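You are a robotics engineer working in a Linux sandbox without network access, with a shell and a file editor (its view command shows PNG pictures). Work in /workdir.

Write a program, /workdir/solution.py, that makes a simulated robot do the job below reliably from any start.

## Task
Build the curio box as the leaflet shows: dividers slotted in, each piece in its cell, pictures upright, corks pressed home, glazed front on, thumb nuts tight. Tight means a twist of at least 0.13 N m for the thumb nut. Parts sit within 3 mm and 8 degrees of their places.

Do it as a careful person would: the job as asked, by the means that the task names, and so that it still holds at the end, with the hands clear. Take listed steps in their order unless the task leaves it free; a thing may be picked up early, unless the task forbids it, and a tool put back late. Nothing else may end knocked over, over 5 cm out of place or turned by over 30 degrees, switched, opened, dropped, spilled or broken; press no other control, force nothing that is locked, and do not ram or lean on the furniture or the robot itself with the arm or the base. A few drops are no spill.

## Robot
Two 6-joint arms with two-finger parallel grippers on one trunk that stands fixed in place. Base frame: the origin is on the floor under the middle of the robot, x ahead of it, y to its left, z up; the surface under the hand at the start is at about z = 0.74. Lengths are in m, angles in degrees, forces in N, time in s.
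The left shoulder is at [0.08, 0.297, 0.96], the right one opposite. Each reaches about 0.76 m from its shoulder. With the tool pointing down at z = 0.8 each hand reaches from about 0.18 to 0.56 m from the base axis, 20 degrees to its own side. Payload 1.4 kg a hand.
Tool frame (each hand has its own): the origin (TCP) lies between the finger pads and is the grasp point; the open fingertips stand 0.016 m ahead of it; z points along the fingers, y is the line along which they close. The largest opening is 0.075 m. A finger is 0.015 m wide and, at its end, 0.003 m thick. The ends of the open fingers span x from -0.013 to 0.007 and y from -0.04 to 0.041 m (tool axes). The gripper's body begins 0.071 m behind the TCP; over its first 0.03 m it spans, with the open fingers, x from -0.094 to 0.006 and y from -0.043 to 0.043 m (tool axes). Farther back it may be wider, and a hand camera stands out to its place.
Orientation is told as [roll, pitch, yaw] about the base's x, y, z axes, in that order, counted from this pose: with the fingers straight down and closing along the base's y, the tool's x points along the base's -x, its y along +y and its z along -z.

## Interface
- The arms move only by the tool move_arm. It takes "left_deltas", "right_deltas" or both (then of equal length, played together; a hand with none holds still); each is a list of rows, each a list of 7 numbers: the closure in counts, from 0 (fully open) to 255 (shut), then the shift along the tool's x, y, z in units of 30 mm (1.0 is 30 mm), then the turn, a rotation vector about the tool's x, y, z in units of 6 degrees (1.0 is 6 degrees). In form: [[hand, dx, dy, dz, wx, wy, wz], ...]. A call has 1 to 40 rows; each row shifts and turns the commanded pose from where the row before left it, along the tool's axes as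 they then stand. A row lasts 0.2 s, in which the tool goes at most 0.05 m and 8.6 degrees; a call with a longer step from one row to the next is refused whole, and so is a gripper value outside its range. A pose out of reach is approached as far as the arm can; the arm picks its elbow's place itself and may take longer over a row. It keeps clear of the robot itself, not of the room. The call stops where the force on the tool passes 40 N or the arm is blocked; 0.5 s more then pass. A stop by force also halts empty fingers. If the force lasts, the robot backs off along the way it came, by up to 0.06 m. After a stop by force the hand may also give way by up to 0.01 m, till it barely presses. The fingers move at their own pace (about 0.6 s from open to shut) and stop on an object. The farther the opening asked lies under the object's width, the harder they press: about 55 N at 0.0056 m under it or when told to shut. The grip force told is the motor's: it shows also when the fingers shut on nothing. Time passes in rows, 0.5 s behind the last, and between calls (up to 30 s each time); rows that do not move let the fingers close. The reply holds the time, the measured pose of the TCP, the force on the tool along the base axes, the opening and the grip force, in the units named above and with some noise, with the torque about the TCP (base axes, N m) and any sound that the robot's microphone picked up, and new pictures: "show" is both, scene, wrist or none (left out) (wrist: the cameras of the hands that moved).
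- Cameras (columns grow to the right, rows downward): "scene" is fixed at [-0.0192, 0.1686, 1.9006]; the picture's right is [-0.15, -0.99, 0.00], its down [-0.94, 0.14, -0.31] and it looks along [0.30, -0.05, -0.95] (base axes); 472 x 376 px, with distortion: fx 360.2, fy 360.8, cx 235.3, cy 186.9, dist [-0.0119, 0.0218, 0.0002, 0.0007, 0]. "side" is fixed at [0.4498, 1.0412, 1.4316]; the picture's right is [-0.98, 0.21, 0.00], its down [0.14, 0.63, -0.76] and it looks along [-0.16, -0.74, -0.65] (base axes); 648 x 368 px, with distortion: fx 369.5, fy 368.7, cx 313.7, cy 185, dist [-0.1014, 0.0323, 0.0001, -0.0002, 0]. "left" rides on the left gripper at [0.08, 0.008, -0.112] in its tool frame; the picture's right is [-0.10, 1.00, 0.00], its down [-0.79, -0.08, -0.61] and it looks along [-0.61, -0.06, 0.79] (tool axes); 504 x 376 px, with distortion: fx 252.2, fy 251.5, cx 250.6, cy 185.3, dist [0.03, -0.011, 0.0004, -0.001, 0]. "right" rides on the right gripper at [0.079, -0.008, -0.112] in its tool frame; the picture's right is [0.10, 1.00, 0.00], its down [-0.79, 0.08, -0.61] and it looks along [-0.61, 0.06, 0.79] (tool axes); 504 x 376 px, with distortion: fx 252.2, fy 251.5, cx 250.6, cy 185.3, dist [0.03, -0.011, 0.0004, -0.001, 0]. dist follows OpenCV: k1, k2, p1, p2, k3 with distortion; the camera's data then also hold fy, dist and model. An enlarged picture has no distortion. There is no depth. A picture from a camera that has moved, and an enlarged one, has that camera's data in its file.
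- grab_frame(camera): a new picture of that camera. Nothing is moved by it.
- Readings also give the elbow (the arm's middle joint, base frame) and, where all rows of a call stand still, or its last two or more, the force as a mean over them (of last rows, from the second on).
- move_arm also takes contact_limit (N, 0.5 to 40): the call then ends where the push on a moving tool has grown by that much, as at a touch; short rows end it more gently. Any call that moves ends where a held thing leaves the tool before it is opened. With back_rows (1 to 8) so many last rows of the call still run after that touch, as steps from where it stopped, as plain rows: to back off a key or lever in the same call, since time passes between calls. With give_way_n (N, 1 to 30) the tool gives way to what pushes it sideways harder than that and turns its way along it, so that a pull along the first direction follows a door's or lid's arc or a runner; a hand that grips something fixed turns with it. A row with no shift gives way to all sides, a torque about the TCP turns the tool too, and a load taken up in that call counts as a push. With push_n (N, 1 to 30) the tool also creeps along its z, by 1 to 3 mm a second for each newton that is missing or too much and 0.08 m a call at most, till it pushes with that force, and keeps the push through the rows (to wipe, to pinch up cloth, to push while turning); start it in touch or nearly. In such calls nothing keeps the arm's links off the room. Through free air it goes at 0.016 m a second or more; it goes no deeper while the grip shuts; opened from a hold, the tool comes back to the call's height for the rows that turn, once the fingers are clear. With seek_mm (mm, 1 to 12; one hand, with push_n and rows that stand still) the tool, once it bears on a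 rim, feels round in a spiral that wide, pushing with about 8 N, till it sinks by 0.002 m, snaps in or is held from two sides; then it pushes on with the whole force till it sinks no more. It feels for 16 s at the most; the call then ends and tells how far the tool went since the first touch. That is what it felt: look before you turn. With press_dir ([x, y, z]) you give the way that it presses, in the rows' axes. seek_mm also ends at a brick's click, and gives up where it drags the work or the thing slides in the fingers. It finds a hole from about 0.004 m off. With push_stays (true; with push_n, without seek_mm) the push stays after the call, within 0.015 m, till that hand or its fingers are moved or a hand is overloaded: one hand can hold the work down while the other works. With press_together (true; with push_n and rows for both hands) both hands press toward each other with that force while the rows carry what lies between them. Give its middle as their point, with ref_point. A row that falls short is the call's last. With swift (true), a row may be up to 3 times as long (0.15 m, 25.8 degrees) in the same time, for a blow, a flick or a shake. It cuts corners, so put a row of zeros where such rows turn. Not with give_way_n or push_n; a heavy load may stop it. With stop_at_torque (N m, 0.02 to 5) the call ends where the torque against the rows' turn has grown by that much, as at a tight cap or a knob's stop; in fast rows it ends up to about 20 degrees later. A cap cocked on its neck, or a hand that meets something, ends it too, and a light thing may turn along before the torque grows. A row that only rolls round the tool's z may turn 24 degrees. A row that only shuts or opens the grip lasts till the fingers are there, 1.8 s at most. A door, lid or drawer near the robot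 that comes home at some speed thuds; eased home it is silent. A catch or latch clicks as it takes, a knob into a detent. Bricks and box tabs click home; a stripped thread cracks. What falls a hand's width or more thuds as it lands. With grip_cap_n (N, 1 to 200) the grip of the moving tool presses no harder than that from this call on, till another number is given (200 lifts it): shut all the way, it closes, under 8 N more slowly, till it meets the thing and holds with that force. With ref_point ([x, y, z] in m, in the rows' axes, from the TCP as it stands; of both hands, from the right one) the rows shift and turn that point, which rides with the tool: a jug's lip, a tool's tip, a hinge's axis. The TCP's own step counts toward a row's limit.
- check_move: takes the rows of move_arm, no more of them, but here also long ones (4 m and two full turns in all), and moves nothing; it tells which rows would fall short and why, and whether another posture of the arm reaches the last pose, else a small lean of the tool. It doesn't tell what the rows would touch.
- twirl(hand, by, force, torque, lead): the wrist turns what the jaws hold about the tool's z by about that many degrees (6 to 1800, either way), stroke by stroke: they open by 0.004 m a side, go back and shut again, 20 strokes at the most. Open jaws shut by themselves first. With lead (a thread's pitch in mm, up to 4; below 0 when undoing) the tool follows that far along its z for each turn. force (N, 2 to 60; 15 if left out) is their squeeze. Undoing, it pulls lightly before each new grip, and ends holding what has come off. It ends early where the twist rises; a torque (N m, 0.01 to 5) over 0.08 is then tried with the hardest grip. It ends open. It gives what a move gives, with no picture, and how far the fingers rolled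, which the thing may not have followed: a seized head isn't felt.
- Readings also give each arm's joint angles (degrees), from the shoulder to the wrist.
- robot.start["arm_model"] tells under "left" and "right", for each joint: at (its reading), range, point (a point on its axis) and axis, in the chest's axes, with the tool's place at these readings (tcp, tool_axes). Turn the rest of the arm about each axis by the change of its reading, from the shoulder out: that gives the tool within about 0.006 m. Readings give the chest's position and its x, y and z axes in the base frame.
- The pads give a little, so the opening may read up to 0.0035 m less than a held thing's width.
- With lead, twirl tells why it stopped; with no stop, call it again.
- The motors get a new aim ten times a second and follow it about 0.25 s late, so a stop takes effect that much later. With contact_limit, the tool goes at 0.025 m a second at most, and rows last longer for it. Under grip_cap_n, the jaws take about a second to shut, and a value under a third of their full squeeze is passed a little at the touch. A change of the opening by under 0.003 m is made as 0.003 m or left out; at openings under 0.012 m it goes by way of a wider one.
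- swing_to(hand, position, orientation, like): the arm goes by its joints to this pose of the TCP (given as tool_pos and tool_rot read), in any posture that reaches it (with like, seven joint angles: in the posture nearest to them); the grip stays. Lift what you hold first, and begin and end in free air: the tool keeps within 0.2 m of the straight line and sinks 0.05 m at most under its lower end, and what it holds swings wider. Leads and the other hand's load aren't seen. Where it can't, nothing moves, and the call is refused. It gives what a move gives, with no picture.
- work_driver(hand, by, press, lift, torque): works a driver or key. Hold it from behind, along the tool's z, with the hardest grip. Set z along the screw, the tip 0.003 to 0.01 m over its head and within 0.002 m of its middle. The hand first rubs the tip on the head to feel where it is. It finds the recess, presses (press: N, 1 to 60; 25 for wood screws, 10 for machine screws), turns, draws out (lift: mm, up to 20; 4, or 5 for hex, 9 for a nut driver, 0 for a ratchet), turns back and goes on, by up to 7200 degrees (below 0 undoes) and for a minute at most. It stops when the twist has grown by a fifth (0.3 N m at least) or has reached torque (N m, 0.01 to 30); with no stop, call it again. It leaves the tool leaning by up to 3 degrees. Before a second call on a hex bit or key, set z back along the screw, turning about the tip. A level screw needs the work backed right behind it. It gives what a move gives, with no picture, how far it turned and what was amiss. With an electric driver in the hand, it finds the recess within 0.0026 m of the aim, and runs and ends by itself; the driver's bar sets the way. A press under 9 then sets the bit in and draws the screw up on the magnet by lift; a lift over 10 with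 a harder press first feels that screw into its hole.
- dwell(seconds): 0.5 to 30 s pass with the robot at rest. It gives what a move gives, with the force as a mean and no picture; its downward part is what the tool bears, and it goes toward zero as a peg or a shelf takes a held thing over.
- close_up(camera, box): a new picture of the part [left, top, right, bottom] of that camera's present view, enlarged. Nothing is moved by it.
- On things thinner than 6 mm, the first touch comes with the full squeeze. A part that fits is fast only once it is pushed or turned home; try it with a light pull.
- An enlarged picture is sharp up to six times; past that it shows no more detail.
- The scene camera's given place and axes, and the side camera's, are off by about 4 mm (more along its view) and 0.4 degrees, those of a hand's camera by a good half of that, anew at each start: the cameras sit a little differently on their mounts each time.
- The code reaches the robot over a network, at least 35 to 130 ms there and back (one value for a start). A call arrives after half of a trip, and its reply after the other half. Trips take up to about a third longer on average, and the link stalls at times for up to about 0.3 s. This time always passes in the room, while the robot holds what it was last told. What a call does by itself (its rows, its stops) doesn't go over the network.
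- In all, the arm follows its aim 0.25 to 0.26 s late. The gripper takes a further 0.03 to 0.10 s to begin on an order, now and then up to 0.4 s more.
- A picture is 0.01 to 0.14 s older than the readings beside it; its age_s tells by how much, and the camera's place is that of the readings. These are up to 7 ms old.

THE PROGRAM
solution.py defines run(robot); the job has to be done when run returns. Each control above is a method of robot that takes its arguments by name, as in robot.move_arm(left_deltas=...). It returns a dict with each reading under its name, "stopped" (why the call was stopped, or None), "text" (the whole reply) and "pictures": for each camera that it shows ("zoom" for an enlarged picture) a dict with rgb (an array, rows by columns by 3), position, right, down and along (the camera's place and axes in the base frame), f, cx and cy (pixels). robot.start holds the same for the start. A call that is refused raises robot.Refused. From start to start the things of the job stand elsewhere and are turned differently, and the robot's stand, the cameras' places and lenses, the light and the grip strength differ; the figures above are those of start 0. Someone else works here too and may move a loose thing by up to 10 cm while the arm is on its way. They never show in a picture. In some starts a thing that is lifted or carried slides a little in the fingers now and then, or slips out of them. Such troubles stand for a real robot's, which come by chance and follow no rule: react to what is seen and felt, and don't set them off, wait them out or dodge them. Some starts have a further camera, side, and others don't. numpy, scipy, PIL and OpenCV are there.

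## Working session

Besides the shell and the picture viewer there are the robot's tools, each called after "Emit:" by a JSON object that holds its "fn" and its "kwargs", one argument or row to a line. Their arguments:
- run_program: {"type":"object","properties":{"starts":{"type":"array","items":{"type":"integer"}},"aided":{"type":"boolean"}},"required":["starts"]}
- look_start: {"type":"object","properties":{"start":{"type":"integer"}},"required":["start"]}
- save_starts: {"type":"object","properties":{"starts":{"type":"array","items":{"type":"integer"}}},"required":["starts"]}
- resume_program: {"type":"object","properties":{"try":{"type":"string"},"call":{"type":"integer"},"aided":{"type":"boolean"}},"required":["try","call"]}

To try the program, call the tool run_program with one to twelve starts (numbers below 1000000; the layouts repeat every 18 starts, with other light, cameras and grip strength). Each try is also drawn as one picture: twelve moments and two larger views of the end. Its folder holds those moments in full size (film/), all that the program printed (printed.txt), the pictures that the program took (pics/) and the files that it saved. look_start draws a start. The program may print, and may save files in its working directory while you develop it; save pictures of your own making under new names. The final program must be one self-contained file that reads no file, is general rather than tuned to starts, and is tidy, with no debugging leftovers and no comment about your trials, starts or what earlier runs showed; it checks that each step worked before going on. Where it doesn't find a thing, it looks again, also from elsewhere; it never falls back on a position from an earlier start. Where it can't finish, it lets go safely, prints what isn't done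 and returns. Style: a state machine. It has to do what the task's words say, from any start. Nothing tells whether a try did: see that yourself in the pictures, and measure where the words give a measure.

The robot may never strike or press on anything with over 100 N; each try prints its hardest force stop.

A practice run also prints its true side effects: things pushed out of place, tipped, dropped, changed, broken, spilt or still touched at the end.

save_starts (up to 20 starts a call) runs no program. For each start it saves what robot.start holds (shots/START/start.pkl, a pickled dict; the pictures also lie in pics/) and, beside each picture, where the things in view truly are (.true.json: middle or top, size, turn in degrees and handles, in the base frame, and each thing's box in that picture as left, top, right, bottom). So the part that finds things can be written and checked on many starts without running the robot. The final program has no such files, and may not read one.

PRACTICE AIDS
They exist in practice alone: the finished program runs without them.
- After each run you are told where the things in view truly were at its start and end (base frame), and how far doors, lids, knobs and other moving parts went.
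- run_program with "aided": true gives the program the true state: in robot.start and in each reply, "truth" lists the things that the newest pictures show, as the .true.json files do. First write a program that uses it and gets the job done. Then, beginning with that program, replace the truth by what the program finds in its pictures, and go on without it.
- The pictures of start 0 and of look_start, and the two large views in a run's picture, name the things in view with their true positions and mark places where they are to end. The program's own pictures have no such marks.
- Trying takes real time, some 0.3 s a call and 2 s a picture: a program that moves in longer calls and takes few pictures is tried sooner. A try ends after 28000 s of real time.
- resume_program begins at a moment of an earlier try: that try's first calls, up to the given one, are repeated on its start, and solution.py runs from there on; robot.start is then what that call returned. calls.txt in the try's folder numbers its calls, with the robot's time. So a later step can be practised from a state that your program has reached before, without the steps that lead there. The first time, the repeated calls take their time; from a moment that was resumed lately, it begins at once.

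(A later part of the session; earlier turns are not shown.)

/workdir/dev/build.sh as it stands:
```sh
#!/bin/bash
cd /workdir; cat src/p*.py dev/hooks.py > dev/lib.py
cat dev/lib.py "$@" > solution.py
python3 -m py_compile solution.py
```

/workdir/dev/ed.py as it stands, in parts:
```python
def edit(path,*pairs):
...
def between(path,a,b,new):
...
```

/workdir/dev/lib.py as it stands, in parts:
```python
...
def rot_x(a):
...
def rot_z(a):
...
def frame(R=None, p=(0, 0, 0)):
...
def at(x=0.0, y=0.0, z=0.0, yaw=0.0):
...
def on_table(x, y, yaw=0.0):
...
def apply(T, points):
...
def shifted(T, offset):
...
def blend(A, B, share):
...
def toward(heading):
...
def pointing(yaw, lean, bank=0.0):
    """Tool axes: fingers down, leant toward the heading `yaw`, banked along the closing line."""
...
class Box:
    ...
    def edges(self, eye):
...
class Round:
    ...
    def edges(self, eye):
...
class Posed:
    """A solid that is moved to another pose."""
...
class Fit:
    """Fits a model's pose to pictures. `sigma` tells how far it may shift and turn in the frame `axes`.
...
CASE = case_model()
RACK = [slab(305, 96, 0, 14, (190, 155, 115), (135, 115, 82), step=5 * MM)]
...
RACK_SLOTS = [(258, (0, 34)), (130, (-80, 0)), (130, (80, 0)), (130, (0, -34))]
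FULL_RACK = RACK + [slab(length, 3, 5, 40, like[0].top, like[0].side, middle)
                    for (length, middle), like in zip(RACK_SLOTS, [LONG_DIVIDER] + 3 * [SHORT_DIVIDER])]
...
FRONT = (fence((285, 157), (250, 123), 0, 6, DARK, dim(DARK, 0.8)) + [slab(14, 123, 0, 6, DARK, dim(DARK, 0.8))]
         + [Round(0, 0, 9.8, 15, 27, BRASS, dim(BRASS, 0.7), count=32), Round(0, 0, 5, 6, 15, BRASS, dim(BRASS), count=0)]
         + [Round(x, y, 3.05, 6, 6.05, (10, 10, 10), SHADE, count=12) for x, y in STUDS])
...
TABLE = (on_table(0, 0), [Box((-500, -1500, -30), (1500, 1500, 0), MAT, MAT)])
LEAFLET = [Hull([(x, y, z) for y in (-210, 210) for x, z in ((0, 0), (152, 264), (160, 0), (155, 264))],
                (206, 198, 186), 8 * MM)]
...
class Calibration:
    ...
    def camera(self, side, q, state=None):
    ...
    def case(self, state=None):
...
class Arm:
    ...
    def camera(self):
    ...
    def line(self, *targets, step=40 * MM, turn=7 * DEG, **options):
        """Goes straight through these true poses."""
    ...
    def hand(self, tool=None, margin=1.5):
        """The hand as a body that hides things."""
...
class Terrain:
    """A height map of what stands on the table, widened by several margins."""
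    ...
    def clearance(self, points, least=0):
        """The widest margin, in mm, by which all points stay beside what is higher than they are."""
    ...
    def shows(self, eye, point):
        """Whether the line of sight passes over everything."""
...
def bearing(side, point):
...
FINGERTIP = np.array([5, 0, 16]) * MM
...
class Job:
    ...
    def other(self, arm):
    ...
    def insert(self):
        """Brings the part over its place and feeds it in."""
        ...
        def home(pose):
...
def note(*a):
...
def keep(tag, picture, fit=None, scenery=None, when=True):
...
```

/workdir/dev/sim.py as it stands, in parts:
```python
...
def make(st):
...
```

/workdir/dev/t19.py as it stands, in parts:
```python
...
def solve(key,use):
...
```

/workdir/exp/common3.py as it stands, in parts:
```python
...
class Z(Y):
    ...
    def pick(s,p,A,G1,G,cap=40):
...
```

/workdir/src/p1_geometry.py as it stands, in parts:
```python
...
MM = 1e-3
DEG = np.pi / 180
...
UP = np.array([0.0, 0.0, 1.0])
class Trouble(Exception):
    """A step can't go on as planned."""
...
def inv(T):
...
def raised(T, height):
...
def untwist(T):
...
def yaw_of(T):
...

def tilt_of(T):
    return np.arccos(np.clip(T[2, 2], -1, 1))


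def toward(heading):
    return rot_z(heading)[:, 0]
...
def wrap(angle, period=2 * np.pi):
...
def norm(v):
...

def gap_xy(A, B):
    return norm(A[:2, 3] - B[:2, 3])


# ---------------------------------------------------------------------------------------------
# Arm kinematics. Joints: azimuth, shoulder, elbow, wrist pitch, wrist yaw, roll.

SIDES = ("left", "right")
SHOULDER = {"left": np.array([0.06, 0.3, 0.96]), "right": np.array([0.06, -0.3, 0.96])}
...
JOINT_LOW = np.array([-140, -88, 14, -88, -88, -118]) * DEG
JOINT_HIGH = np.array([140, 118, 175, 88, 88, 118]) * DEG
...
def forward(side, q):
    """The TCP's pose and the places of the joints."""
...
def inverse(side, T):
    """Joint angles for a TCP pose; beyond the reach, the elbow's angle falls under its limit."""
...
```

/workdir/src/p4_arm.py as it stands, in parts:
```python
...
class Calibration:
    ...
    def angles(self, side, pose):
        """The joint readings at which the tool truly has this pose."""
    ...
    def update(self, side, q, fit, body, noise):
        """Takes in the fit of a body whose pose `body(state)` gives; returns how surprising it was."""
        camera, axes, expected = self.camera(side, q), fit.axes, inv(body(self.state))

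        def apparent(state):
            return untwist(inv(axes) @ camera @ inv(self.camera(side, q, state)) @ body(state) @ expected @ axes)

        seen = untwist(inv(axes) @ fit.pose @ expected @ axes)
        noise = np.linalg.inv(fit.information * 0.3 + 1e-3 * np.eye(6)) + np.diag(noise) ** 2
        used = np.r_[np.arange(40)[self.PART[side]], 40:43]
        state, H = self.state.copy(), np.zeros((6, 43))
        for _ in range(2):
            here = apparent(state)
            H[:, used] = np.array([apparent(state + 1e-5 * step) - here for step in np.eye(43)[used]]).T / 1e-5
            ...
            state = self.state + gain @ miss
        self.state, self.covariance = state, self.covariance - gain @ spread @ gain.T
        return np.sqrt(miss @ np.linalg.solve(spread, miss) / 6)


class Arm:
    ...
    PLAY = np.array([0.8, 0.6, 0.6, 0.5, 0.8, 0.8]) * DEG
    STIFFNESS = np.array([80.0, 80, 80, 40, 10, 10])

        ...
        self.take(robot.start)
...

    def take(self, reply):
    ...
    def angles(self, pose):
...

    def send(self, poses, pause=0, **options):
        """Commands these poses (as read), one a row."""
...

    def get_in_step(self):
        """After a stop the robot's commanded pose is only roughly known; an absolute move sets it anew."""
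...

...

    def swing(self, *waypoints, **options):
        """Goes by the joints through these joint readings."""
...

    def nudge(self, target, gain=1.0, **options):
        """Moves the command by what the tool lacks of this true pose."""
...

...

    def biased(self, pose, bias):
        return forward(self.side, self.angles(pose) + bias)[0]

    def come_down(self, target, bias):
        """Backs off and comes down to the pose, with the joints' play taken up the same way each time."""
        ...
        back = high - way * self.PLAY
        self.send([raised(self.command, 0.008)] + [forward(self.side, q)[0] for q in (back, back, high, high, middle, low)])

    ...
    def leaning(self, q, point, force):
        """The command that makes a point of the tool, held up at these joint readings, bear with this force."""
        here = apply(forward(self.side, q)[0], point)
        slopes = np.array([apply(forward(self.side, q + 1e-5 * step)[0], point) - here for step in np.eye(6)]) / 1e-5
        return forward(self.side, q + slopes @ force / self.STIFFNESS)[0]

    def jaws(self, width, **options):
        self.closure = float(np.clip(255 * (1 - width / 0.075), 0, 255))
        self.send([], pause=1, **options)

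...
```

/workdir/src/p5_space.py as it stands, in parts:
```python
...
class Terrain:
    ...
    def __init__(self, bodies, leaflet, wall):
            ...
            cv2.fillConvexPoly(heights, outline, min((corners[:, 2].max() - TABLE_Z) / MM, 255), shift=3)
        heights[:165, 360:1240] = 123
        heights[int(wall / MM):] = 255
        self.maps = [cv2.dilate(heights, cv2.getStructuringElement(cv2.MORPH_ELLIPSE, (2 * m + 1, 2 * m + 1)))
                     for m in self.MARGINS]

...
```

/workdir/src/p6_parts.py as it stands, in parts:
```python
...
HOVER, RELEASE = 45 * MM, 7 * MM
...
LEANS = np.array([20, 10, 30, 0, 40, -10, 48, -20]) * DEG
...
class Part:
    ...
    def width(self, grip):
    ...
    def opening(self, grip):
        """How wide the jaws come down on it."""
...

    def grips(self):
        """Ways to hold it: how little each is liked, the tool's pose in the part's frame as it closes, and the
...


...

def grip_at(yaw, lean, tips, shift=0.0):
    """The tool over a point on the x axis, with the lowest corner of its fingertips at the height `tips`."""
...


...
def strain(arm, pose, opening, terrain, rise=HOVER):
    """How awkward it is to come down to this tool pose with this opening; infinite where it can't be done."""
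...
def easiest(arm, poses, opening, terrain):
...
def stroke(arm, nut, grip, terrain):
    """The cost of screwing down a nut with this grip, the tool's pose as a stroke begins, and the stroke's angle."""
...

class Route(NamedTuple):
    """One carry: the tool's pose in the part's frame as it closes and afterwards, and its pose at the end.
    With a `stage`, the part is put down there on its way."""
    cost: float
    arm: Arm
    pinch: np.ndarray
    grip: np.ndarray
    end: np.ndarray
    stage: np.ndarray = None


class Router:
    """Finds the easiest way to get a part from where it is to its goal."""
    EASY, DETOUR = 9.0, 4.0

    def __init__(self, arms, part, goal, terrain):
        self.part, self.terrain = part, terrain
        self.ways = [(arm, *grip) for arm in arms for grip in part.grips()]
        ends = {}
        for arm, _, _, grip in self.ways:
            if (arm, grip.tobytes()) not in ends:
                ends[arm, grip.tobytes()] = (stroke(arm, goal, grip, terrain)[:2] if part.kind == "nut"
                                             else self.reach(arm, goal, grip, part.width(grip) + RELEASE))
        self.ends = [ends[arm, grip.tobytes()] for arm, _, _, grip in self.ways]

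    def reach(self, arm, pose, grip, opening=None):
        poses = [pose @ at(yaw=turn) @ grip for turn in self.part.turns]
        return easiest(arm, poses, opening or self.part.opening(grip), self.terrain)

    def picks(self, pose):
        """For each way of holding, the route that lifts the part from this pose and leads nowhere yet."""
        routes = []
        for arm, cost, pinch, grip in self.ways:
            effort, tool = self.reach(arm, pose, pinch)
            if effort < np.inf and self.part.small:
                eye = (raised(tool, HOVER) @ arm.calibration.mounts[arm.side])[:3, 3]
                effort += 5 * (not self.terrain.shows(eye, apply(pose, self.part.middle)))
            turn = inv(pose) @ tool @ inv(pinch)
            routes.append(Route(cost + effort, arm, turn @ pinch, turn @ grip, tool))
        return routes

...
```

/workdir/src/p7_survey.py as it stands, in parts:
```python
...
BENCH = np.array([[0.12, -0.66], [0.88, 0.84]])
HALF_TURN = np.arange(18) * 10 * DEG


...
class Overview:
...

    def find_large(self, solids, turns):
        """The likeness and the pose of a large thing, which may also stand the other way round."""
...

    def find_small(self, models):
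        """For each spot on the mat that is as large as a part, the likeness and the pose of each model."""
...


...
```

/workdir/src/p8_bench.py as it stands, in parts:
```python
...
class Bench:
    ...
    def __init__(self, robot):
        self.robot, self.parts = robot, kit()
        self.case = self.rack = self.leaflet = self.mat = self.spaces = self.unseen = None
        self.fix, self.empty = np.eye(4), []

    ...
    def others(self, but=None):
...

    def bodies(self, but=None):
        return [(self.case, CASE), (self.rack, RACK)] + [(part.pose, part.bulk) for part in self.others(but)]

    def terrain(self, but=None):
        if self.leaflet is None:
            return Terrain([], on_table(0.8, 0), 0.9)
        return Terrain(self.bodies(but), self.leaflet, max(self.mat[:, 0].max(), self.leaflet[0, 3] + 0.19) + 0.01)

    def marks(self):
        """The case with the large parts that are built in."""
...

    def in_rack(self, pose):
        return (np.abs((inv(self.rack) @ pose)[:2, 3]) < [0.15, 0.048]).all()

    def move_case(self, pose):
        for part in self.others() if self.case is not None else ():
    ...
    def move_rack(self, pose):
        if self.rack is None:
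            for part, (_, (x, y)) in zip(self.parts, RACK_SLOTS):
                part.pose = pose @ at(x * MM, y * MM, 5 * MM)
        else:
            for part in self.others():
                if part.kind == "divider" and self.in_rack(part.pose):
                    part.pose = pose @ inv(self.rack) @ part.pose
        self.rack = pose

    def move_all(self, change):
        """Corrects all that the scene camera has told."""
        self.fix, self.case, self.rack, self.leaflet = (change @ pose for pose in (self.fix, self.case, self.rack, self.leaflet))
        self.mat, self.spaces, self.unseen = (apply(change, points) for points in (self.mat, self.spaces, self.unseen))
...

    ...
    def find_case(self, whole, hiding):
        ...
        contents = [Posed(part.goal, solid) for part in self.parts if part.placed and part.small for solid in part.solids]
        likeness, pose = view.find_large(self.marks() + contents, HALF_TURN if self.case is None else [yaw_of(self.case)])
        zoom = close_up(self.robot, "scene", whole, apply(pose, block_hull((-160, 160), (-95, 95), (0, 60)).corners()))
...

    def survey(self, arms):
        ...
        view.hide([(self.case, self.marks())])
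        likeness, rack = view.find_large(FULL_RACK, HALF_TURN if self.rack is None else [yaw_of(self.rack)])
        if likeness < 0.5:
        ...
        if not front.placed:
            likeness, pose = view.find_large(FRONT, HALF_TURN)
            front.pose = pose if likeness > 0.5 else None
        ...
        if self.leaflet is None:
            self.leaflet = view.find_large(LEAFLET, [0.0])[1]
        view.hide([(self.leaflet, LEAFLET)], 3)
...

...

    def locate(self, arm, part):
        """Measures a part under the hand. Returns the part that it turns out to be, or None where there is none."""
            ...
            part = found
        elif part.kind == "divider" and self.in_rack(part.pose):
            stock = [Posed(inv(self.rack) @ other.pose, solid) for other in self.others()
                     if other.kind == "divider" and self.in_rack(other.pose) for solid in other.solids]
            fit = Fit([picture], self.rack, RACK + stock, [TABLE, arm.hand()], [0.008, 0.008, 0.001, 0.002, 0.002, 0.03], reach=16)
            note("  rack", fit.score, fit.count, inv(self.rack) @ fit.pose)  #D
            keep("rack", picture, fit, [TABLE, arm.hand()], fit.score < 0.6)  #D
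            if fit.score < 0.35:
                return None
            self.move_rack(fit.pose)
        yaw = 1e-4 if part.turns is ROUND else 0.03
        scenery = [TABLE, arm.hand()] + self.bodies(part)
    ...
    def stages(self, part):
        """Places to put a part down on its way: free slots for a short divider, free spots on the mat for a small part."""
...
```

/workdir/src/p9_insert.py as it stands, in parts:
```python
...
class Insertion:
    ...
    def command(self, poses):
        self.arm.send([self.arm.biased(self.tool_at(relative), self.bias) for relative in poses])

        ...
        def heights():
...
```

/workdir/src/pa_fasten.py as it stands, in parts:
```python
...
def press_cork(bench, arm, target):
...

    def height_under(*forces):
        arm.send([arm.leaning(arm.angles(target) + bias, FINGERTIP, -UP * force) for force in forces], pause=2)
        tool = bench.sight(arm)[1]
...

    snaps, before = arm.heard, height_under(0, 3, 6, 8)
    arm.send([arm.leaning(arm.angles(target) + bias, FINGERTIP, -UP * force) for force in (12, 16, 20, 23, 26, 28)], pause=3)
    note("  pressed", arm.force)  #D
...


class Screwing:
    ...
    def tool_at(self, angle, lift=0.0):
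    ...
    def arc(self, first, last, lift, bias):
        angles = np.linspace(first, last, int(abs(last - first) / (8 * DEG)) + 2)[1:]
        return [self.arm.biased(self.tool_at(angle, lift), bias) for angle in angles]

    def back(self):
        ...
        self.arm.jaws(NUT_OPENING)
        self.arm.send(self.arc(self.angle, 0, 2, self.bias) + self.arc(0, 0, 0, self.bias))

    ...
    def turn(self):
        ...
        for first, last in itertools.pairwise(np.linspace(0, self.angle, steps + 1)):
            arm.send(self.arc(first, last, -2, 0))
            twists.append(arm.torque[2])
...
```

Emit:
{"fn": "resume_program", "kwargs": {
  "try": "036_start16",
  "call": 44
}}

```text
start 16: the program ran to its end; ended at 146 s after 50 calls; force stops 0; side effects: none; picture: runs/038_start16/film.png
truly, at the start (base frame, m): black curio case middle [0.485, 0.021, 0.769], turned -84.0 degrees; long divider middle [0.642, -0.321, 0.762], turned -89.0 degrees; short divider middle [0.607, -0.242, 0.762], turned -89.0 degrees; short divider middle [0.609, -0.402, 0.762], turned -89.0 degrees; short divider middle [0.574, -0.322, 0.762], turned -89.0 degrees; red pigment jar middle [0.501, -0.167, 0.751], turned -129.0 degrees; blue pigment jar middle [0.753, -0.404, 0.751], turned 83.0 degrees; green pigment jar middle [0.437, -0.294, 0.751], turned -27.0 degrees; red cotton reel middle [0.418, -0.225, 0.755], turned -122.0 degrees; black cotton reel middle [0.389, -0.337, 0.755], turned -178.0 degrees; fish picture block middle [0.365, -0.052, 0.753], turned 10.0 degrees; bee picture block middle [0.751, -0.232, 0.753], turned -161.0 degrees; watch picture block middle [0.414, -0.399, 0.753], turned -118.0 degrees; glazed front middle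 [0.44, 0.349, 0.753], turned -86.0 degrees; cork stopper middle [0.362, 0.105, 0.748], turned 36.0 degrees; cork stopper middle [0.37, -0.108, 0.748], turned 19.0 degrees
truly, at the end (base frame, m): black curio case middle [0.485, 0.021, 0.769], turned -84.0 degrees; long divider middle [0.642, -0.321, 0.762], turned -89.0 degrees; short divider middle [0.607, -0.242, 0.762], turned -89.0 degrees; short divider middle [0.609, -0.402, 0.762], turned -89.0 degrees; short divider middle [0.574, -0.322, 0.762], turned -89.0 degrees; red pigment jar middle [0.501, -0.167, 0.751], turned -129.0 degrees; blue pigment jar middle [0.753, -0.404, 0.751], turned 83.0 degrees; green pigment jar middle [0.437, -0.294, 0.751], turned -27.0 degrees; red cotton reel middle [0.418, -0.225, 0.755], turned -122.0 degrees; black cotton reel middle [0.389, -0.337, 0.755], turned -178.0 degrees; fish picture block middle [0.365, -0.052, 0.753], turned 10.0 degrees; bee picture block middle [0.751, -0.232, 0.753], turned -161.0 degrees; watch picture block middle [0.414, -0.399, 0.753], turned -118.0 degrees; glazed front middle [0.44, 0.349, 0.753], turned -86.0 degrees; cork stopper middle [0.362, 0.105, 0.748], turned 36.0 degrees; cork stopper middle [0.37, -0.108, 0.748], turned 19.0 degrees
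rows 36 83.9 0.82 err [ 0.3 -0.7  0.9] elbow 128.0
rows 36 85.0 0.8 err [ 0.4 -0.7  1.1] elbow 128.1
rows 36 86.6 0.8 err [ 0.3 -0.7  1.1] elbow 128.1
rows 36 94.9 0.87 err [-2.  -1.4 -1. ] elbow 29.9
rows 36 96.0 0.9 err [-2.  -1.9 -0.3] elbow 31.5
rows 36 97.6 0.91 err [-2.  -1.9 -0.4] elbow 31.5
rows 24 103.4 0.82 err [ 0.  -0.8  0.7] elbow 128.1
rows 24 104.5 0.8 err [ 0.1 -0.7  0.9] elbow 128.1
rows 24 106.1 0.8 err [ 0.  -0.6  0.9] elbow 128.1
rows 24 112.0 0.6 err [  0.2 -52.3  23.1] elbow 29.2
rows 24 113.1 0.88 err [-2.4 -1.7 -0.5] elbow 28.8
rows 24 114.7 0.9 err [-2.4 -1.7 -0.5] elbow 28.9
rows 16 121.6 0.82 err [-0.3 -0.5  0.8] elbow 127.6
rows 16 122.7 0.82 err [-0.2 -0.6  1.1] elbow 127.5
rows 16 124.3 0.81 err [-0.1 -0.5  1.1] elbow 127.6
rows 16 128.6 0.66 err [ 0.7 -9.7 25.9] elbow 30.0
rows 16 129.7 0.9 err [-2.3 -1.9 -0.6] elbow 28.5
rows 16 131.3 0.9 err [-2.4 -1.9 -0.6] elbow 28.7
rows 12 137.4 0.82 err [-0.2 -0.2  0.7] elbow 127.9
rows 12 138.5 0.83 err [-0.1 -0.3  0.8] elbow 127.8
rows 12 140.1 0.83 err [-0.1 -0.3  0.8] elbow 127.8
rows 12 143.7 0.64 err [18.  24.6 11.4] elbow 29.6
rows 12 144.8 0.9 err [-2.3 -2.1 -0.6] elbow 28.4
rows 12 146.3 0.89 err [-2.3 -2.1 -0.7] elbow 28.0
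```

```bash
cd /workdir; cp -r src /tmp/src_ctx7; cat dev/ed.py; python3 - <<'E'
import sys; sys.path.insert(0,'dev')
from ed import *
# ---- geometry
edit('p1_geometry.py','''def tilt_of(T):
    return np.arccos(np.clip(T[2, 2], -1, 1))


''','')
edit('p1_geometry.py','''def gap_xy(A, B):
    return norm(A[:2, 3] - B[:2, 3])
''','''def gap_xy(A, B):
    return norm(A[:2, 3] - B[:2, 3])


def gap_yaw(A, B):
    return abs(wrap(yaw_of(A) - yaw_of(B)))
''')
# ---- arm
edit('p4_arm.py','''        """Takes in the fit of a body whose pose `body(state)` gives; returns how surprising it was."""''',
'''        """Takes in the fit of a body whose pose `body(state)` gives. Tells whether it was credible enough for that."""''',
'''        self.state, self.covariance = state, self.covariance - gain @ spread @ gain.T
        return np.sqrt(miss @ np.linalg.solve(spread, miss) / 6)
''','''        note("    surprise", np.sqrt(miss @ np.linalg.solve(spread, miss) / 6))  #D
        if miss @ np.linalg.solve(spread, miss) > 6 * 4**2:
            return False
        self.state, self.covariance = state, self.covariance - gain @ spread @ gain.T
        return True
''')
s=open('src/p4_arm.py').read()
a=s.index('    def send(self'); b=s.index('    def get_in_step')
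s=s[:a]+'''    def paced(self, start, goal):
        """The poses, one a row, on the way between two joint readings. A nearly straight elbow moves slowly."""
        shares = np.linspace(0, 1, 2 + int(np.abs(goal - start).max() / (4 * DEG)))
        path = start + (goal - start) * shares[:, None]
        ways = np.array([untwist(inv(a) @ b) for a, b in itertools.pairwise(forward(self.side, q)[0] for q in path)])
        elbow = np.abs(np.diff(path[:, 2])) / (np.interp(path[1:, 2] / DEG, (45, 85), (2.5, 6)) * DEG)
        rows = np.r_[0, np.cumsum(np.max([norm(ways[:, :3]) / 0.045, norm(ways[:, 3:]) / (7.8 * DEG), elbow], axis=0) + 1e-6)]
        return [forward(self.side, start + (goal - start) * share)[0]
                for share in np.interp(np.linspace(0, rows[-1], int(rows[-1]) + 2)[1:], rows, shares)]

    def swing(self, *waypoints, pause=0, **options):
        """Goes by the joints through these joint readings, each kept inside the limits."""
        steps = []
        for q in waypoints:
            for pose in self.paced(inverse(self.side, self.command), np.clip(q, JOINT_LOW + self.KEEP_OFF, JOINT_HIGH - self.KEEP_OFF)):
                steps.append(untwist(inv(self.command) @ pose))
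                self.command = pose
        rows = [[float(v) for v in (self.closure, *step[:3] / 0.03, *step[3:] / (6 * DEG))]
                for step in steps + [np.zeros(6)] * pause]
        for first in range(0, len(rows), 40):
            self.take(self.robot.move_arm(**{self.side + "_deltas": rows[first:first + 40]}, **options))
            self.heard += self.reply["text"].count("heard: snap")
            if self.reply["stopped"] or "out of reach" in self.reply["text"]:
                self.command, self.in_step = self.reading, False
                raise Trouble(f"the {self.side} arm stopped: {self.reply['stopped'] or 'it fell short'}")

    def send(self, poses, **options):
        """Goes through these poses (as read)."""
        self.swing(*(inverse(self.side, pose) for pose in poses), **options)

'''+s[b:]
a=s.index('    def swing(self, *waypoints, **options)'); b=s.index('    def nudge')
s=s[:a]+s[b:]
open('src/p4_arm.py','w').write(s)
edit('p4_arm.py','''    STIFFNESS =''','''    KEEP_OFF = np.array([2, 2, 5, 1.5, 2, 2]) * DEG
    STIFFNESS =''',
'''    def biased(self, pose, bias):
        return forward(self.side, self.angles(pose) + bias)[0]

''','',
'''        self.send([raised(self.command, 0.008)] + [forward(self.side, q)[0] for q in (back, back, high, high, middle, low)])''',
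'''        self.swing(inverse(self.side, raised(self.command, 0.008)), back, back, high, high, middle, low)''',
'''"""The command that makes a point of the tool, held up at these joint readings, bear with this force."""''',
'''"""The joint command that makes a point of the tool, held up at these joint readings, bear with this force."""''',
'''        return forward(self.side, q + slopes @ force / self.STIFFNESS)[0]''','''        return q + slopes @ force / self.STIFFNESS''',
'''self.send([], pause=1, **options)''','''self.swing(pause=1, **options)''')
edit('p9_insert.py','''self.arm.send([self.arm.biased(self.tool_at(relative), self.bias) for relative in poses])''',
'''self.arm.swing(*(self.arm.angles(self.tool_at(relative)) + self.bias for relative in poses))''')
edit('pa_fasten.py','''arm.send([arm.leaning(arm.angles(target) + bias, FINGERTIP, -UP * force) for force in forces], pause=2)''','''bear(forces, 2)''',
'''    def height_under(*forces):''','''    def bear(forces, pause):
        arm.swing(*(arm.leaning(arm.angles(target) + bias, FINGERTIP, -UP * force) for force in forces), pause=pause)

    def height_under(*forces):''',
'''    arm.send([arm.leaning(arm.angles(target) + bias, FINGERTIP, -UP * force) for force in (12, 16, 20, 23, 26, 28)], pause=3)''','''    bear((12, 16, 20, 23, 26, 28), 3)''',
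'''[self.arm.biased(self.tool_at(angle, lift), bias) for angle in angles]''','''[self.arm.angles(self.tool_at(angle, lift)) + bias for angle in angles]''',
'''self.arm.send(self.arc(self.angle, 0, 2, self.bias) + self.arc(0, 0, 0, self.bias))''','''self.arm.swing(*self.arc(self.angle, 0, 2, self.bias), *self.arc(0, 0, 0, self.bias))''',
'''arm.send(self.arc(first, last, -2, 0))''','''arm.swing(*self.arc(first, last, -2, 0))''',
'''np.linspace(first, last, int(abs(last - first) / (8 * DEG)) + 2)''','''np.linspace(first, last, int(abs(last - first) / (7.5 * DEG)) + 2)''')
# ---- terrain
edit('p5_space.py','''        heights[:165, 360:1240] = 123
''','''        heights[:165, 360:1240] = 123
        for shoulder in SHOULDER.values():
            cv2.circle(heights, np.round((shoulder[:2] - self.ORIGIN)[::-1] / MM).astype(int).tolist(), 64, 254, -1)
''')
E
grep -n "biased\|leaning" src/*.py | cut -c1-150
```

```text
def edit(path,*pairs):
    path='/workdir/src/'+path if not path.startswith('/') else path
    s=open(path).read()
    for a,b in zip(pairs[::2],pairs[1::2]):
        assert s.count(a)==1,(path,a,s.count(a))
        s=s.replace(a,b)
    open(path,'w').write(s)
def between(path,a,b,new):
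    path='/workdir/src/'+path
    s=open(path).read(); assert s.count(a)==1,(a,s.count(a)); i=s.index(a); j=s.index(b,i+1) if b else len(s)
    open(path,'w').write(s[:i]+new+s[j:])
src/p4_arm.py:188:    def leaning(self, q, point, force):
src/pa_fasten.py:15:        arm.swing(*(arm.leaning(arm.angles(target) + bias, FINGERTIP, -UP * force) for force in forces), pause=pause)
src/pb_job.py:215:        arm.send([arm.leaning(arm.angles(start), FINGERTIP, -UP * force) for force in np.linspace(0, press, 5)], pause=2)
src/pb_job.py:219:            arm.send([arm.leaning(arm.angles(shifted(start, way * s)), FINGERTIP, -UP * press) for s in np.linspace(share - 1 / 3, s
```

```bash
cd /workdir; python3 - <<'E'
import sys; sys.path.insert(0,'dev')
from ed import *
between('p6_parts.py','    def grips(self):','def grip_at','''    def grips(self, banks=(0, -4, 4)):
        """Ways to hold it: how little each is liked, the tool's pose in the part's frame as it closes, and the
        pose that it has afterwards. These differ where a banked hand takes a divider that then tips into line."""
        yaws = np.arange(4) * np.pi / 2 if self.kind == "block" else [0.0]
        shifts = np.array([0, -0.25, 0.25, -0.5, 0.5, -0.72, 0.72]) * self.points[:, 0].max()
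        for yaw, lean, shift, bank in itertools.product(yaws, LEANS, *((shifts, banks) if self.kind == "divider" else ([0], [0]))):
            cost = ((lean - 15 * DEG) / (25 * DEG)) ** 2 + (shift / 0.04) ** 2 + 0.3 * (len(yaws) > 1 and np.cos(yaw) > 0.5)
            grip, pivot = grip_at(yaw, lean, self.tips, shift), at(z=self.tips + 5 * MM)
            yield cost + abs(bank) / 2, pivot @ frame(rot_x(bank * DEG)) @ inv(pivot) @ grip, grip


''')
between('p6_parts.py','class Route(NamedTuple)',None,'''class Route(NamedTuple):
    """One handling of a part: the tool's pose in the part's frame as it takes hold and afterwards, and the part's
    pose at the end. The `deed` is to "insert" it, to "stage" it on its way there, to "drag" it nearer, or to "shift"
    the rack by it."""
    cost: float
    deed: str
    arm: Arm
    touch: np.ndarray
    grip: np.ndarray
    end: np.ndarray = None


def cheapest(routes):
    return min((route for route in routes if route.cost < np.inf), key=lambda route: route.cost, default=None)


def nearest_arm(arms, pose):
    return min(arms, key=lambda arm: norm(pose[:2, 3] - SHOULDER[arm.side][:2]))


class Router:
    """Finds the easiest way to get a part from where it is to its goal."""
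    EASY, DETOUR = 9.0, 4.0

    def __init__(self, arms, part, goal, terrain):
        self.part, self.terrain = part, terrain
        self.ways = [(arm, *grip) for arm in arms for grip in part.grips()]
        ends = {}
        for arm, _, _, grip in self.ways:
            if (arm, grip.tobytes()) not in ends:
                ends[arm, grip.tobytes()] = (stroke(arm, goal, grip, terrain)[:2] if part.kind == "nut"
                                             else self.reach(arm, goal, grip, part.width(grip) + RELEASE))
        self.ends = [ends[arm, grip.tobytes()] for arm, _, _, grip in self.ways]

    def reach(self, arm, pose, grip, opening=None):
        poses = [pose @ at(yaw=turn) @ grip for turn in self.part.turns]
        return easiest(arm, poses, opening or self.part.opening(grip), self.terrain)

    def picks(self, pose):
        """For each way of holding, the route that lifts the part from this pose and leads nowhere yet."""
        routes = []
        for arm, cost, touch, grip in self.ways:
            effort, tool = self.reach(arm, pose, touch)
            if effort < np.inf and self.part.small:
                eye = (raised(tool, HOVER) @ arm.calibration.mounts[arm.side])[:3, 3]
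                effort += 5 * (not self.terrain.shows(eye, apply(pose, self.part.middle)))
            turn = inv(pose) @ tool @ inv(touch)
            routes.append(Route(cost + effort, "insert", arm, turn @ touch, turn @ grip))
        return routes

    def best(self, pose, stages):
        """The best route from this pose, by way of one of the `stages` if need be; None if there is none."""
        picks = self.picks(pose)
        best = min((pick._replace(cost=pick.cost + cost, end=tool @ inv(pick.grip)) for pick, (cost, tool) in zip(picks, self.ends)),
                   key=lambda route: route.cost)
        firsts = sorted((pick for pick in picks if pick.cost < np.inf), key=lambda pick: pick.cost)[:4]
        lasts = sorted(((way[1] + end[0], way[0], way[3]) for way, end in zip(self.ways, self.ends)
                        if end[0] < np.inf and np.allclose(way[2], way[3])), key=lambda last: last[0])[:4]
        for stage in stages if best.cost > self.EASY and firsts and lasts else ():
            rest = self.DETOUR + 3 * gap_xy(stage, pose) + min(
                cost + self.reach(arm, stage, grip)[0] for cost, arm, grip in lasts)
            for first in firsts:
                if first.cost + rest < best.cost:
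                    cost, tool = self.reach(first.arm, stage, first.grip)
                    if first.cost + cost + rest < best.cost:
                        best = first._replace(cost=first.cost + cost + rest, deed="stage", end=tool @ inv(first.grip))
        return cheapest([best])


def plan_drag(arms, part, pose, router):
    """The best way to draw a part nearer with the shut fingertips on its far edge; None if there is none."""
    arm = nearest_arm(arms, pose)
    ahead, rim = bearing(arm.side, pose[:3, 3]), apply(frame(pose[:3, :3]), part.points)
    rim = rim[rim[:, 2] > rim[:, 2].max() - 0.5 * MM]
    sides = ConvexHull(rim[:, :2]).equations
    footprint = apply(pose, np.vstack([solid.edges(np.ones(3))[0] for solid in part.bulk]) * [1, 1, 0] + 2 * MM * UP)
    options = []
    for aside, length in itertools.product((0, -20, 20, -40, 40, -60, 60), (0.02, 0.035, 0.05, 0.07)):
        back = toward(ahead + aside * DEG)
        if not all(router.terrain.clearance(footprint - back * gone, 4) for gone in np.arange(0.01, length + 0.005, 0.005)):
            continue
        end = shifted(pose, -back * length)
        later = min(12 + 100 * (norm(end[:2, 3] - SHOULDER[arm.side][:2]) - 0.6), *(pick.cost for pick in router.picks(end)))
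        edge = 1 / np.max(sides[:, :2] @ back[:2] / -sides[:, 2])
        for lean, roll, overhang in itertools.product((45, 52, 58, 63, 68), (-60, 60, -90, 90), (4 * MM, -7 * MM)):
            axes = pointing(ahead, lean * DEG) @ rot_z(roll * DEG)
            contact = np.array([6.5 * MM * (abs(roll) < 80), -np.sign(roll) * 2.5 * MM, 14 * MM - max(overhang, 0)])
            tool = frame(axes, pose[:3, 3] + back * (edge + min(overhang, 0)) + UP * rim[0, 2] - axes @ contact)
            effort = max(strain(arm, shifted(tool, -back * gone), 0, router.terrain, 0.03) for gone in (0, length / 2, length))
            if overhang > 0 or part.kind != "jar":
                cost = later + effort + 3 * (overhang < 0) + (aside / 40) ** 2 + 20 * length
                options.append(Route(cost, "drag", arm, inv(pose) @ tool, inv(pose) @ tool, end))
    return cheapest(options)


def astray(pose, home):
    return gap_xy(pose, home) > 0.036 or gap_yaw(pose, home) > 23 * DEG


def plan_shift(arms, bench, handle):
    """The least move of the rack after which each divider in it can be lifted straight out; None if there is none.
    The last divider has to leave the rack near its home."""
    arm, stock, terrain = nearest_arm(arms, bench.rack), bench.stock(), bench.terrain(rack=False)
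    outline = RACK[0].edges(None)[0] * [1, 1, 0] + 2 * MM * UP
    spare = at(*toward(bearing(arm.side, bench.rack[:3, 3])) * 6 * MM)
    holds = {}
    for part in stock:
        router = Router([arm], part, bench.case @ part.goal, terrain)
        ways = [way for way, end in zip(router.ways, router.ends) if end[0] < np.inf] or router.ways
        holds[part] = [inv(bench.rack) @ part.pose @ at(yaw=turn) @ way[2] for way in ways for turn in part.turns]
    racks = [shifted(bench.home, [x * MM, y * MM, 0]) @ at(yaw=turn * DEG)
             for x in range(-90, 11, 10) for y in range(-60, 61, 15) for turn in range(-48, 49, 4)]
    for rack in sorted(racks, key=lambda rack: gap_xy(rack, bench.home) + 0.09 * gap_yaw(rack, bench.home)
                       + 0.05 * astray(rack, bench.home)):
        path = [blend(bench.rack, rack, share) for share in np.linspace(0, 1, 7)]
        if len(stock) == 1 and astray(rack @ at(yaw=np.sign(yaw_of(inv(bench.home) @ rack)) * 3 * DEG), bench.home):
            continue
        if all(terrain.clearance(apply(pose, outline), 4) for pose in path[:1:-1]) and all(
                any(strain(arm, spare @ rack @ hold, 20 * MM, terrain) < np.inf for hold in holds[part]) for part in stock):
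            seats, options = [pose @ inv(bench.rack) @ handle.pose for pose in path[::-3]], []
            for (cost, touch, grip), turn in itertools.product(handle.grips(range(-28, 29, 7)), handle.turns):
                touch, grip = at(yaw=turn) @ touch, at(yaw=turn) @ grip
                for seat in seats:
                    cost += strain(arm, seat @ touch, handle.opening(touch), terrain) / 3 if cost < np.inf else 0
                options.append(Route(cost, "shift", arm, touch, grip, seats[0]))
            if cheapest(options):
                return cheapest(options)
    return None
''')
# ---- bench
edit('p8_bench.py','self.case = self.rack = self.leaflet','self.case = self.rack = self.home = self.leaflet',
'''    def bodies(self, but=None):
        return [(self.case, CASE), (self.rack, RACK)] + [(part.pose, part.bulk) for part in self.others(but)]

    def terrain(self, but=None):''','''    def stock(self):
        """The dividers in the rack."""
        return [part for part in self.others() if part.kind == "divider"
                and (np.abs((inv(self.rack) @ part.pose)[:2, 3]) < [0.15, 0.048]).all()]

    def bodies(self, but=None, rack=True):
        parts = [part for part in self.others(but) if rack or part not in self.stock()]
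        return [(self.case, CASE)] + [(self.rack, RACK)] * rack + [(part.pose, part.bulk) for part in parts]

    def terrain(self, but=None, rack=True):''',
'Terrain(self.bodies(but), self.leaflet,','Terrain(self.bodies(but, rack), self.leaflet,',
'''    def in_rack(self, pose):
        return (np.abs((inv(self.rack) @ pose)[:2, 3]) < [0.15, 0.048]).all()

''','''    def rack_marks(self):
        """The rack with the dividers that are in it."""
        return RACK + [Posed(inv(self.rack) @ part.pose, solid) for part in self.stock() for solid in part.solids]

''',
'''        if self.rack is None:
            for part, (_, (x, y)) in zip(self.parts, RACK_SLOTS):
                part.pose = pose @ at(x * MM, y * MM, 5 * MM)
        else:
            for part in self.others():
                if part.kind == "divider" and self.in_rack(part.pose):
                    part.pose = pose @ inv(self.rack) @ part.pose
        self.rack = pose
''','''        if self.rack is None:
            self.rack = self.home = pose
            for part, (_, (x, y)) in zip(self.parts, RACK_SLOTS):
                part.pose = pose @ at(x * MM, y * MM, 5 * MM)
        for part in self.stock():
            part.pose = pose @ inv(self.rack) @ part.pose
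        self.rack = pose
''',
'''        self.fix, self.case, self.rack, self.leaflet = (change @ pose for pose in (self.fix, self.case, self.rack, self.leaflet))''',
'''        self.fix, self.case, self.rack, self.home, self.leaflet = (
            change @ pose for pose in (self.fix, self.case, self.rack, self.home, self.leaflet))''',
'''view.find_large(self.marks() + contents, HALF_TURN if self.case is None else [yaw_of(self.case)])''','''view.find_large(self.marks() + contents, self.case)''',
'''view.find_large(FULL_RACK, HALF_TURN if self.rack is None else [yaw_of(self.rack)])''','''view.find_large(FULL_RACK if self.rack is None else self.rack_marks(), self.rack)''',
'''view.find_large(FRONT, HALF_TURN)''','''view.find_large(FRONT)''',
'''view.find_large(LEAFLET, [0.0])[1]''','''view.find_large(LEAFLET, on_table(0, 0), 1)[1]''',
'''        elif part.kind == "divider" and self.in_rack(part.pose):
            stock = [Posed(inv(self.rack) @ other.pose, solid) for other in self.others()
                     if other.kind == "divider" and self.in_rack(other.pose) for solid in other.solids]
            fit = Fit([picture], self.rack, RACK + stock, [TABLE, arm.hand()], [0.008, 0.008, 0.001, 0.002, 0.002, 0.03], reach=16)
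            note("  rack", fit.score, fit.count, inv(self.rack) @ fit.pose)  #D
            keep("rack", picture, fit, [TABLE, arm.hand()], fit.score < 0.6)  #D
            if fit.score < 0.35:
                return None
            self.move_rack(fit.pose)
''','''        elif part in self.stock() and not self.find_rack(picture, [arm.hand()]):
            return None
''',
'''    def locate(self, arm, part):''','''    def find_rack(self, picture, hiding):
        """Measures the rack in a picture of a hand's camera. Tells whether it shows it standing on the mat."""
        around = [self.rack @ at(x * MM, y * MM, 0, turn * DEG)
                  for x in (-14, 0, 14) for y in range(-18, 19, 6) for turn in range(-6, 7, 3)]
        fits = []
        for reach, variants in ((14, ()), (8, around)):
            if not fits or fits[0].score < 0.55:
                fits.append(Fit([picture], self.rack, self.rack_marks(), [TABLE, *hiding], [0.01, 0.01, 0.001, 0.002, 0.002, 0.05],
                                reach=reach, variants=variants))
        fit = max(fits, key=lambda fit: fit.score)
        note("  rack", [fit.score for fit in fits], fit.count, inv(self.rack) @ fit.pose, "home", inv(self.home) @ fit.pose)  #D
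        keep("rack", picture, fit, [TABLE, *hiding], fit.score < 0.6)  #D
        if fit.score > 0.35:
            self.move_rack(fit.pose)
        return fit.score > 0.35

    def locate(self, arm, part):''')
between('p7_survey.py','    def find_large','    def find_small','''    def find_large(self, solids, before=None, turns=18):
        """The likeness and the pose of a large thing. Of its two ways round, it keeps the one that it had `before`."""
        middle, yaw = self.points.mean((0, 1)), 0.0 if before is None else yaw_of(before)
        pose = self.best([on_table(*middle[:2], yaw + wrap(k * np.pi / turns, np.pi)) for k in range(turns)], solids, 0.75, 4)[1]
        flips = (0, np.pi) if before is None else (0,)
        pose = self.best([pose @ at(yaw=flip + a * DEG) for flip in flips for a in (-4, 0, 4)], solids, 0.05, 3)[1]
        return self.best([pose @ at(yaw=a * DEG) for a in (-2, -1, 0, 1, 2)], solids, 0.012, 2)

''')
edit('p7_survey.py','HALF_TURN = np.arange(18) * 10 * DEG\n','')
E
cat > dev/t57.py <<'E'
from sim import *
for st in map(int,sys.argv[1:]):
    job,b=make(st); line=[]
    for k in range(4):
        stock=b.stock(); part=b.parts[k]
        def routes(): return [(Router(job.arms,part,b.case@part.goal,b.terrain(p)).best(p.pose,b.stages(part)),p) for p in stock if p.name==part.name]
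        R=routes(); handle=min(stock,key=lambda p:p.pose[0,3])
        if not all(r for r,_ in R) or len(stock)==1 and astray(b.rack,b.home):
            t=time.time(); r=plan_shift(job.arms,b,handle)
            if r:
                b.move_rack(r.end@inv(handle.pose)@b.rack); line.append(f'SHIFT {np.r_[(b.rack-b.home)[:2,3]/MM,yaw_of(inv(b.home)@b.rack)/DEG]} bank {np.arcsin(r.touch[2,1])/DEG:.0f} lean {np.arccos(-r.grip[2,2])/DEG:.0f} c{r.cost:.0f} {time.time()-t:.0f}s'); R=routes()
            else: line.append(f'NOSHIFT {time.time()-t:.0f}s')
        R=[(r.cost+30*(p is handle and astray(b.rack,b.home)),r,p) for r,p in R if r]
        if not R: line.append('FAIL'); break
        _,r,p=min(R,key=lambda o:o[0]); part.pose,p.pose=p.pose,part.pose; part.pose=b.case@part.goal; part.placed=True
        line.append(f'{r.arm.side[0]} {r.deed[:3]} c{r.cost:.0f} l{np.arccos(-r.grip[2,2])/DEG:.0f} s{r.grip[0,3]/MM:.0f} b{abs(np.arcsin(r.touch[2,1]))/DEG:.0f}')
    print(st,' | '.join(line),flush=True)
E
bash dev/build.sh; cd dev; (python3 t57.py 0 1 2 3 4 5 6 7 8 > /tmp/a.txt 2>&1 &  python3 t57.py 9 10 11 12 13 14 15 16 17 > /tmp/b.txt 2>&1; wait); cat /tmp/a.txt /tmp/b.txt
```

```text
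0 r ins c5 l40 s7 b0 | SHIFT [0. 0. 0.] bank 0 lean 20 c1 1s | l ins c4 l10 s-34 b0 | l ins c5 l30 s27 b0 | r ins c7 l40 s-25 b0
1 SHIFT [-30.  15. -20.] bank -14 lean 20 c9 8s | r ins c9 l48 s40 b4 | r ins c5 l30 s38 b0 | r ins c5 l30 s38 b0 | r ins c6 l48 s41 b0
2 r ins c4 l30 s6 b0 | r ins c10 l48 s41 b0 | r ins c5 l30 s38 b0 | r ins c5 l20 s36 b0
3 SHIFT [-0.  0. 20.] bank 0 lean 20 c3 3s | r ins c8 l40 s-39 b4 | r ins c5 l30 s-38 b0 | r ins c5 l20 s-36 b0 | r ins c6 l48 s-41 b0
4 SHIFT [-10.   0. -36.] bank -21 lean 20 c12 4s | r ins c9 l48 s40 b4 | SHIFT [-10.   0. -36.] bank 0 lean 40 c3 22s | r sta c12 l40 s40 b0 | SHIFT [-30.   0. -28.] bank 0 lean 40 c3 4s | r ins c6 l40 s40 b0 | NOSHIFT 4s | r ins c8 l48 s41 b4
5 SHIFT [-10.   0. -20.] bank 0 lean 20 c2 2s | r ins c7 l40 s7 b4 | r ins c6 l48 s41 b0 | r ins c5 l30 s38 b0 | r ins c5 l40 s40 b0
6 r ins c5 l40 s7 b0 | l ins c4 l10 s-34 b0 | l ins c4 l30 s27 b0 | r ins c5 l30 s-27 b0
7 SHIFT [  0.  -0. -16.] bank 0 lean 48 c4 1s | r ins c9 l48 s40 b4 | SHIFT [-10.   0.  -4.] bank 0 lean 30 c3 1s | FAIL
8 r ins c7 l30 s6 b4 | r ins c7 l40 s40 b0 | r ins c5 l30 s38 b0 | r ins c4 l20 s-36 b0
9 SHIFT [ -0.  -0. -36.] bank -7 lean 20 c6 6s | r ins c9 l48 s40 b4 | r ins c5 l30 s38 b0 | r ins c8 l40 s40 b4 | SHIFT [ 0.  0. 12.] bank -14 lean 0 c11 1s | r ins c8 l48 s-41 b4
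10 r ins c4 l30 s6 b0 | r ins c7 l40 s23 b0 | r ins c5 l20 s36 b0 | r ins c4 l20 s29 b0
11 r ins c4 l30 s6 b0 | r ins c9 l48 s24 b0 | r ins c5 l20 s36 b0 | r ins c4 l20 s29 b0
12 SHIFT [-10.  -0. -20.] bank -7 lean 20 c5 2s | r ins c8 l48 s40 b4 | r sta c12 l30 s22 b0 | r ins c6 l40 s40 b0 | r ins c6 l48 s41 b0
13 r ins c3 l20 s4 b0 | r ins c4 l10 s-31 b0 | r ins c4 l20 s29 b0 | r ins c6 l20 s36 b0
14 r ins c7 l20 s4 b4 | r ins c4 l20 s-29 b0 | r ins c4 l20 s36 b0 | r ins c5 l20 s-36 b0
15 r ins c7 l20 s-4 b4 | r ins c6 l30 s-38 b0 | r ins c5 l20 s-36 b0 | r ins c4 l20 s-29 b0
16 SHIFT [-0.  0. 20.] bank 0 lean 20 c3 3s | r ins c9 l48 s-40 b4 | r ins c4 l30 s-38 b0 | r ins c5 l30 s-38 b0 | r ins c6 l40 s-40 b0
17 SHIFT [  0.  -0. -20.] bank -7 lean 20 c5 1s | r ins c8 l48 s40 b4 | r sta c12 l30 s22 b0 | r ins c6 l40 s40 b0 | r ins c6 l48 s41 b0
```

```bash
cd /workdir/dev; cat > t58.py <<'E'
from sim import *
for st in (0,7,4):
    job,b=make(st); L=b.parts[0]; L.pose=b.case@L.goal; L.placed=True
    if st==7: b.move_rack(b.rack@at(yaw=-16*DEG))
    if st==4: b.move_rack(shifted(b.rack,[-.01,0,0])@at(yaw=-36*DEG))
    for g in b.parts[1:4]:
        R=Router(job.arms,g,b.case@g.goal,b.terrain())
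        for arm in job.arms:
            print(st,'goal',(b.case@g.goal)[:2,3]/MM,arm.side,sorted({(round(np.arccos(-w[3][2,2])/DEG),round(w[3][0,3]/MM),round(e[0])) for w,e in zip(R.ways,R.ends) if w[0] is arm and e[0]<np.inf},key=lambda t:t[2])[:9])
    for p in b.stock():
        R=Router(job.arms,p,b.case@p.goal,b.terrain(p)); P=sorted((r for r in R.picks(p.pose) if r.cost<np.inf),key=lambda r:r.cost)
        print(st,'piece',p.pose[:2,3]/MM,len(P),[(r.arm.side[0],round(np.arccos(-r.grip[2,2])/DEG),round(r.grip[0,3]/MM*np.sign(-r.grip[0,0])),round(r.cost)) for r in P[:8]])
E
python3 t58.py
```

```text
0 goal [347.2 308.9] left [(10, -34, 1), (10, -45, 1), (20, -43, 1), (20, 29, 1), (10, 31, 1), (0, -47, 1), (0, 32, 1), (10, -31, 1), (0, -32, 1)]
0 goal [347.2 308.9] right []
0 goal [340.5 245.2] left [(10, -34, 1), (10, -45, 1), (20, -43, 1), (20, 29, 1), (10, 31, 1), (0, -47, 1), (0, 32, 1), (10, -31, 1), (0, -32, 1)]
0 goal [340.5 245.2] right []
0 goal [333.8 181.6] left [(10, -34, 1), (10, -45, 1), (20, -43, 1), (20, 29, 1), (10, 31, 1), (0, -47, 1), (0, 32, 1), (10, -31, 1), (0, -32, 1)]
0 goal [333.8 181.6] right [(48, 24, 4), (40, 25, 4), (48, 39, 5), (40, 40, 6), (20, 20, 6), (10, 18, 7), (10, 34, 7), (20, -43, 8)]
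0 piece [469.5  -9.3] 150 [('r', 20, -4, 2), ('r', 20, -20, 2), ('l', 20, -4, 2), ('r', 30, -5, 2), ('l', 20, -20, 2), ('r', 20, 12, 2), ('r', 30, -22, 2), ('r', 30, 11, 2)]
0 piece [ 469.5 -169.3] 178 [('r', 10, -2, 1), ('r', 20, -4, 1), ('r', 20, 12, 2), ('r', 10, 14, 2), ('r', 10, -18, 2), ('r', 20, -20, 2), ('r', 0, 0, 2), ('r', 30, -6, 2)]
0 piece [435.5 -89.3] 250 [('r', 20, -4, 1), ('r', 10, -2, 1), ('r', 20, -20, 1), ('r', 20, 12, 1), ('r', 10, -18, 1), ('r', 10, 14, 2), ('r', 30, -6, 2), ('r', 0, 0, 2)]
7 goal [483.7 293.9] left [(10, -34, 1), (20, 29, 1), (40, -40, 1), (48, 24, 1), (10, 31, 1), (0, -47, 1), (30, -38, 1), (0, -32, 1), (20, -36, 1)]
7 goal [483.7 293.9] right []
7 goal [477.  230.2] left [(10, -34, 1), (20, 29, 1), (40, -40, 1), (48, 24, 1), (10, 31, 1), (0, -47, 1), (30, -38, 1), (48, 39, 1), (0, -32, 1)]
7 goal [477.  230.2] right []
7 goal [470.3 166.6] left [(10, -34, 1), (20, 29, 1), (40, -40, 1), (48, 24, 1), (10, 31, 1), (0, -47, 1), (30, -38, 1), (48, 39, 1), (0, -32, 1)]
7 goal [470.3 166.6] right [(48, -41, 5)]
7 piece [643.1 -51.3] 1 [('r', 40, -54, 7)]
7 piece [ 598.9 -205.2] 106 [('r', 30, -22, 3), ('r', 30, -6, 3), ('r', 40, -7, 3), ('r', 40, -23, 3), ('r', 40, 9, 3), ('r', 30, -38, 3), ('r', 48, -8, 3), ('r', 40, -40, 3)]
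7 piece [ 588.3 -118.9] 75 [('r', 30, -22, 2), ('r', 30, -5, 3), ('r', 40, -7, 3), ('r', 40, -23, 3), ('r', 30, -38, 3), ('r', 40, 9, 3), ('r', 40, -40, 3), ('r', 48, -24, 3)]
4 goal [511.9 195.2] left [(10, -34, 1), (48, -41, 1), (20, 29, 1), (40, -40, 1), (48, 24, 1), (10, 31, 1), (0, -47, 1), (30, -38, 1), (0, -32, 1)]
4 goal [511.9 195.2] right []
4 goal [513.  131.2] left [(10, -34, 1), (48, -41, 1), (20, 29, 1), (40, -40, 1), (48, 24, 1), (30, -38, 1), (0, -32, 1), (20, -36, 1), (40, 25, 1)]
4 goal [513.  131.2] right [(48, -41, 2), (40, -40, 3), (48, -24, 3), (40, -23, 5), (40, -54, 7)]
4 goal [514.1  67.3] left [(10, -34, 1), (48, -41, 1), (40, -40, 1), (48, 24, 1), (30, -38, 1), (48, 39, 1), (20, -36, 1), (40, 25, 1), (30, 27, 1)]
4 goal [514.1  67.3] right [(30, -38, 2), (48, 24, 2), (40, 25, 2), (40, -40, 2), (40, -23, 2), (48, 39, 2), (48, -41, 2), (48, -24, 2), (30, -22, 3)]
4 piece [ 700.8 -110.8] 0 []
4 piece [ 623.2 -250.7] 71 [('r', 40, -7, 3), ('r', 40, -23, 3), ('r', 30, -22, 3), ('r', 40, 9, 3), ('r', 30, -38, 3), ('r', 48, -8, 3), ('r', 40, -40, 3), ('r', 48, -24, 3)]
4 piece [ 632.3 -164.3] 47 [('r', 40, -23, 3), ('r', 40, -7, 3), ('r', 40, -40, 3), ('r', 48, -24, 3), ('r', 40, 9, 3), ('r', 30, -38, 3), ('r', 48, -8, 3), ('r', 30, -52, 4)]
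```

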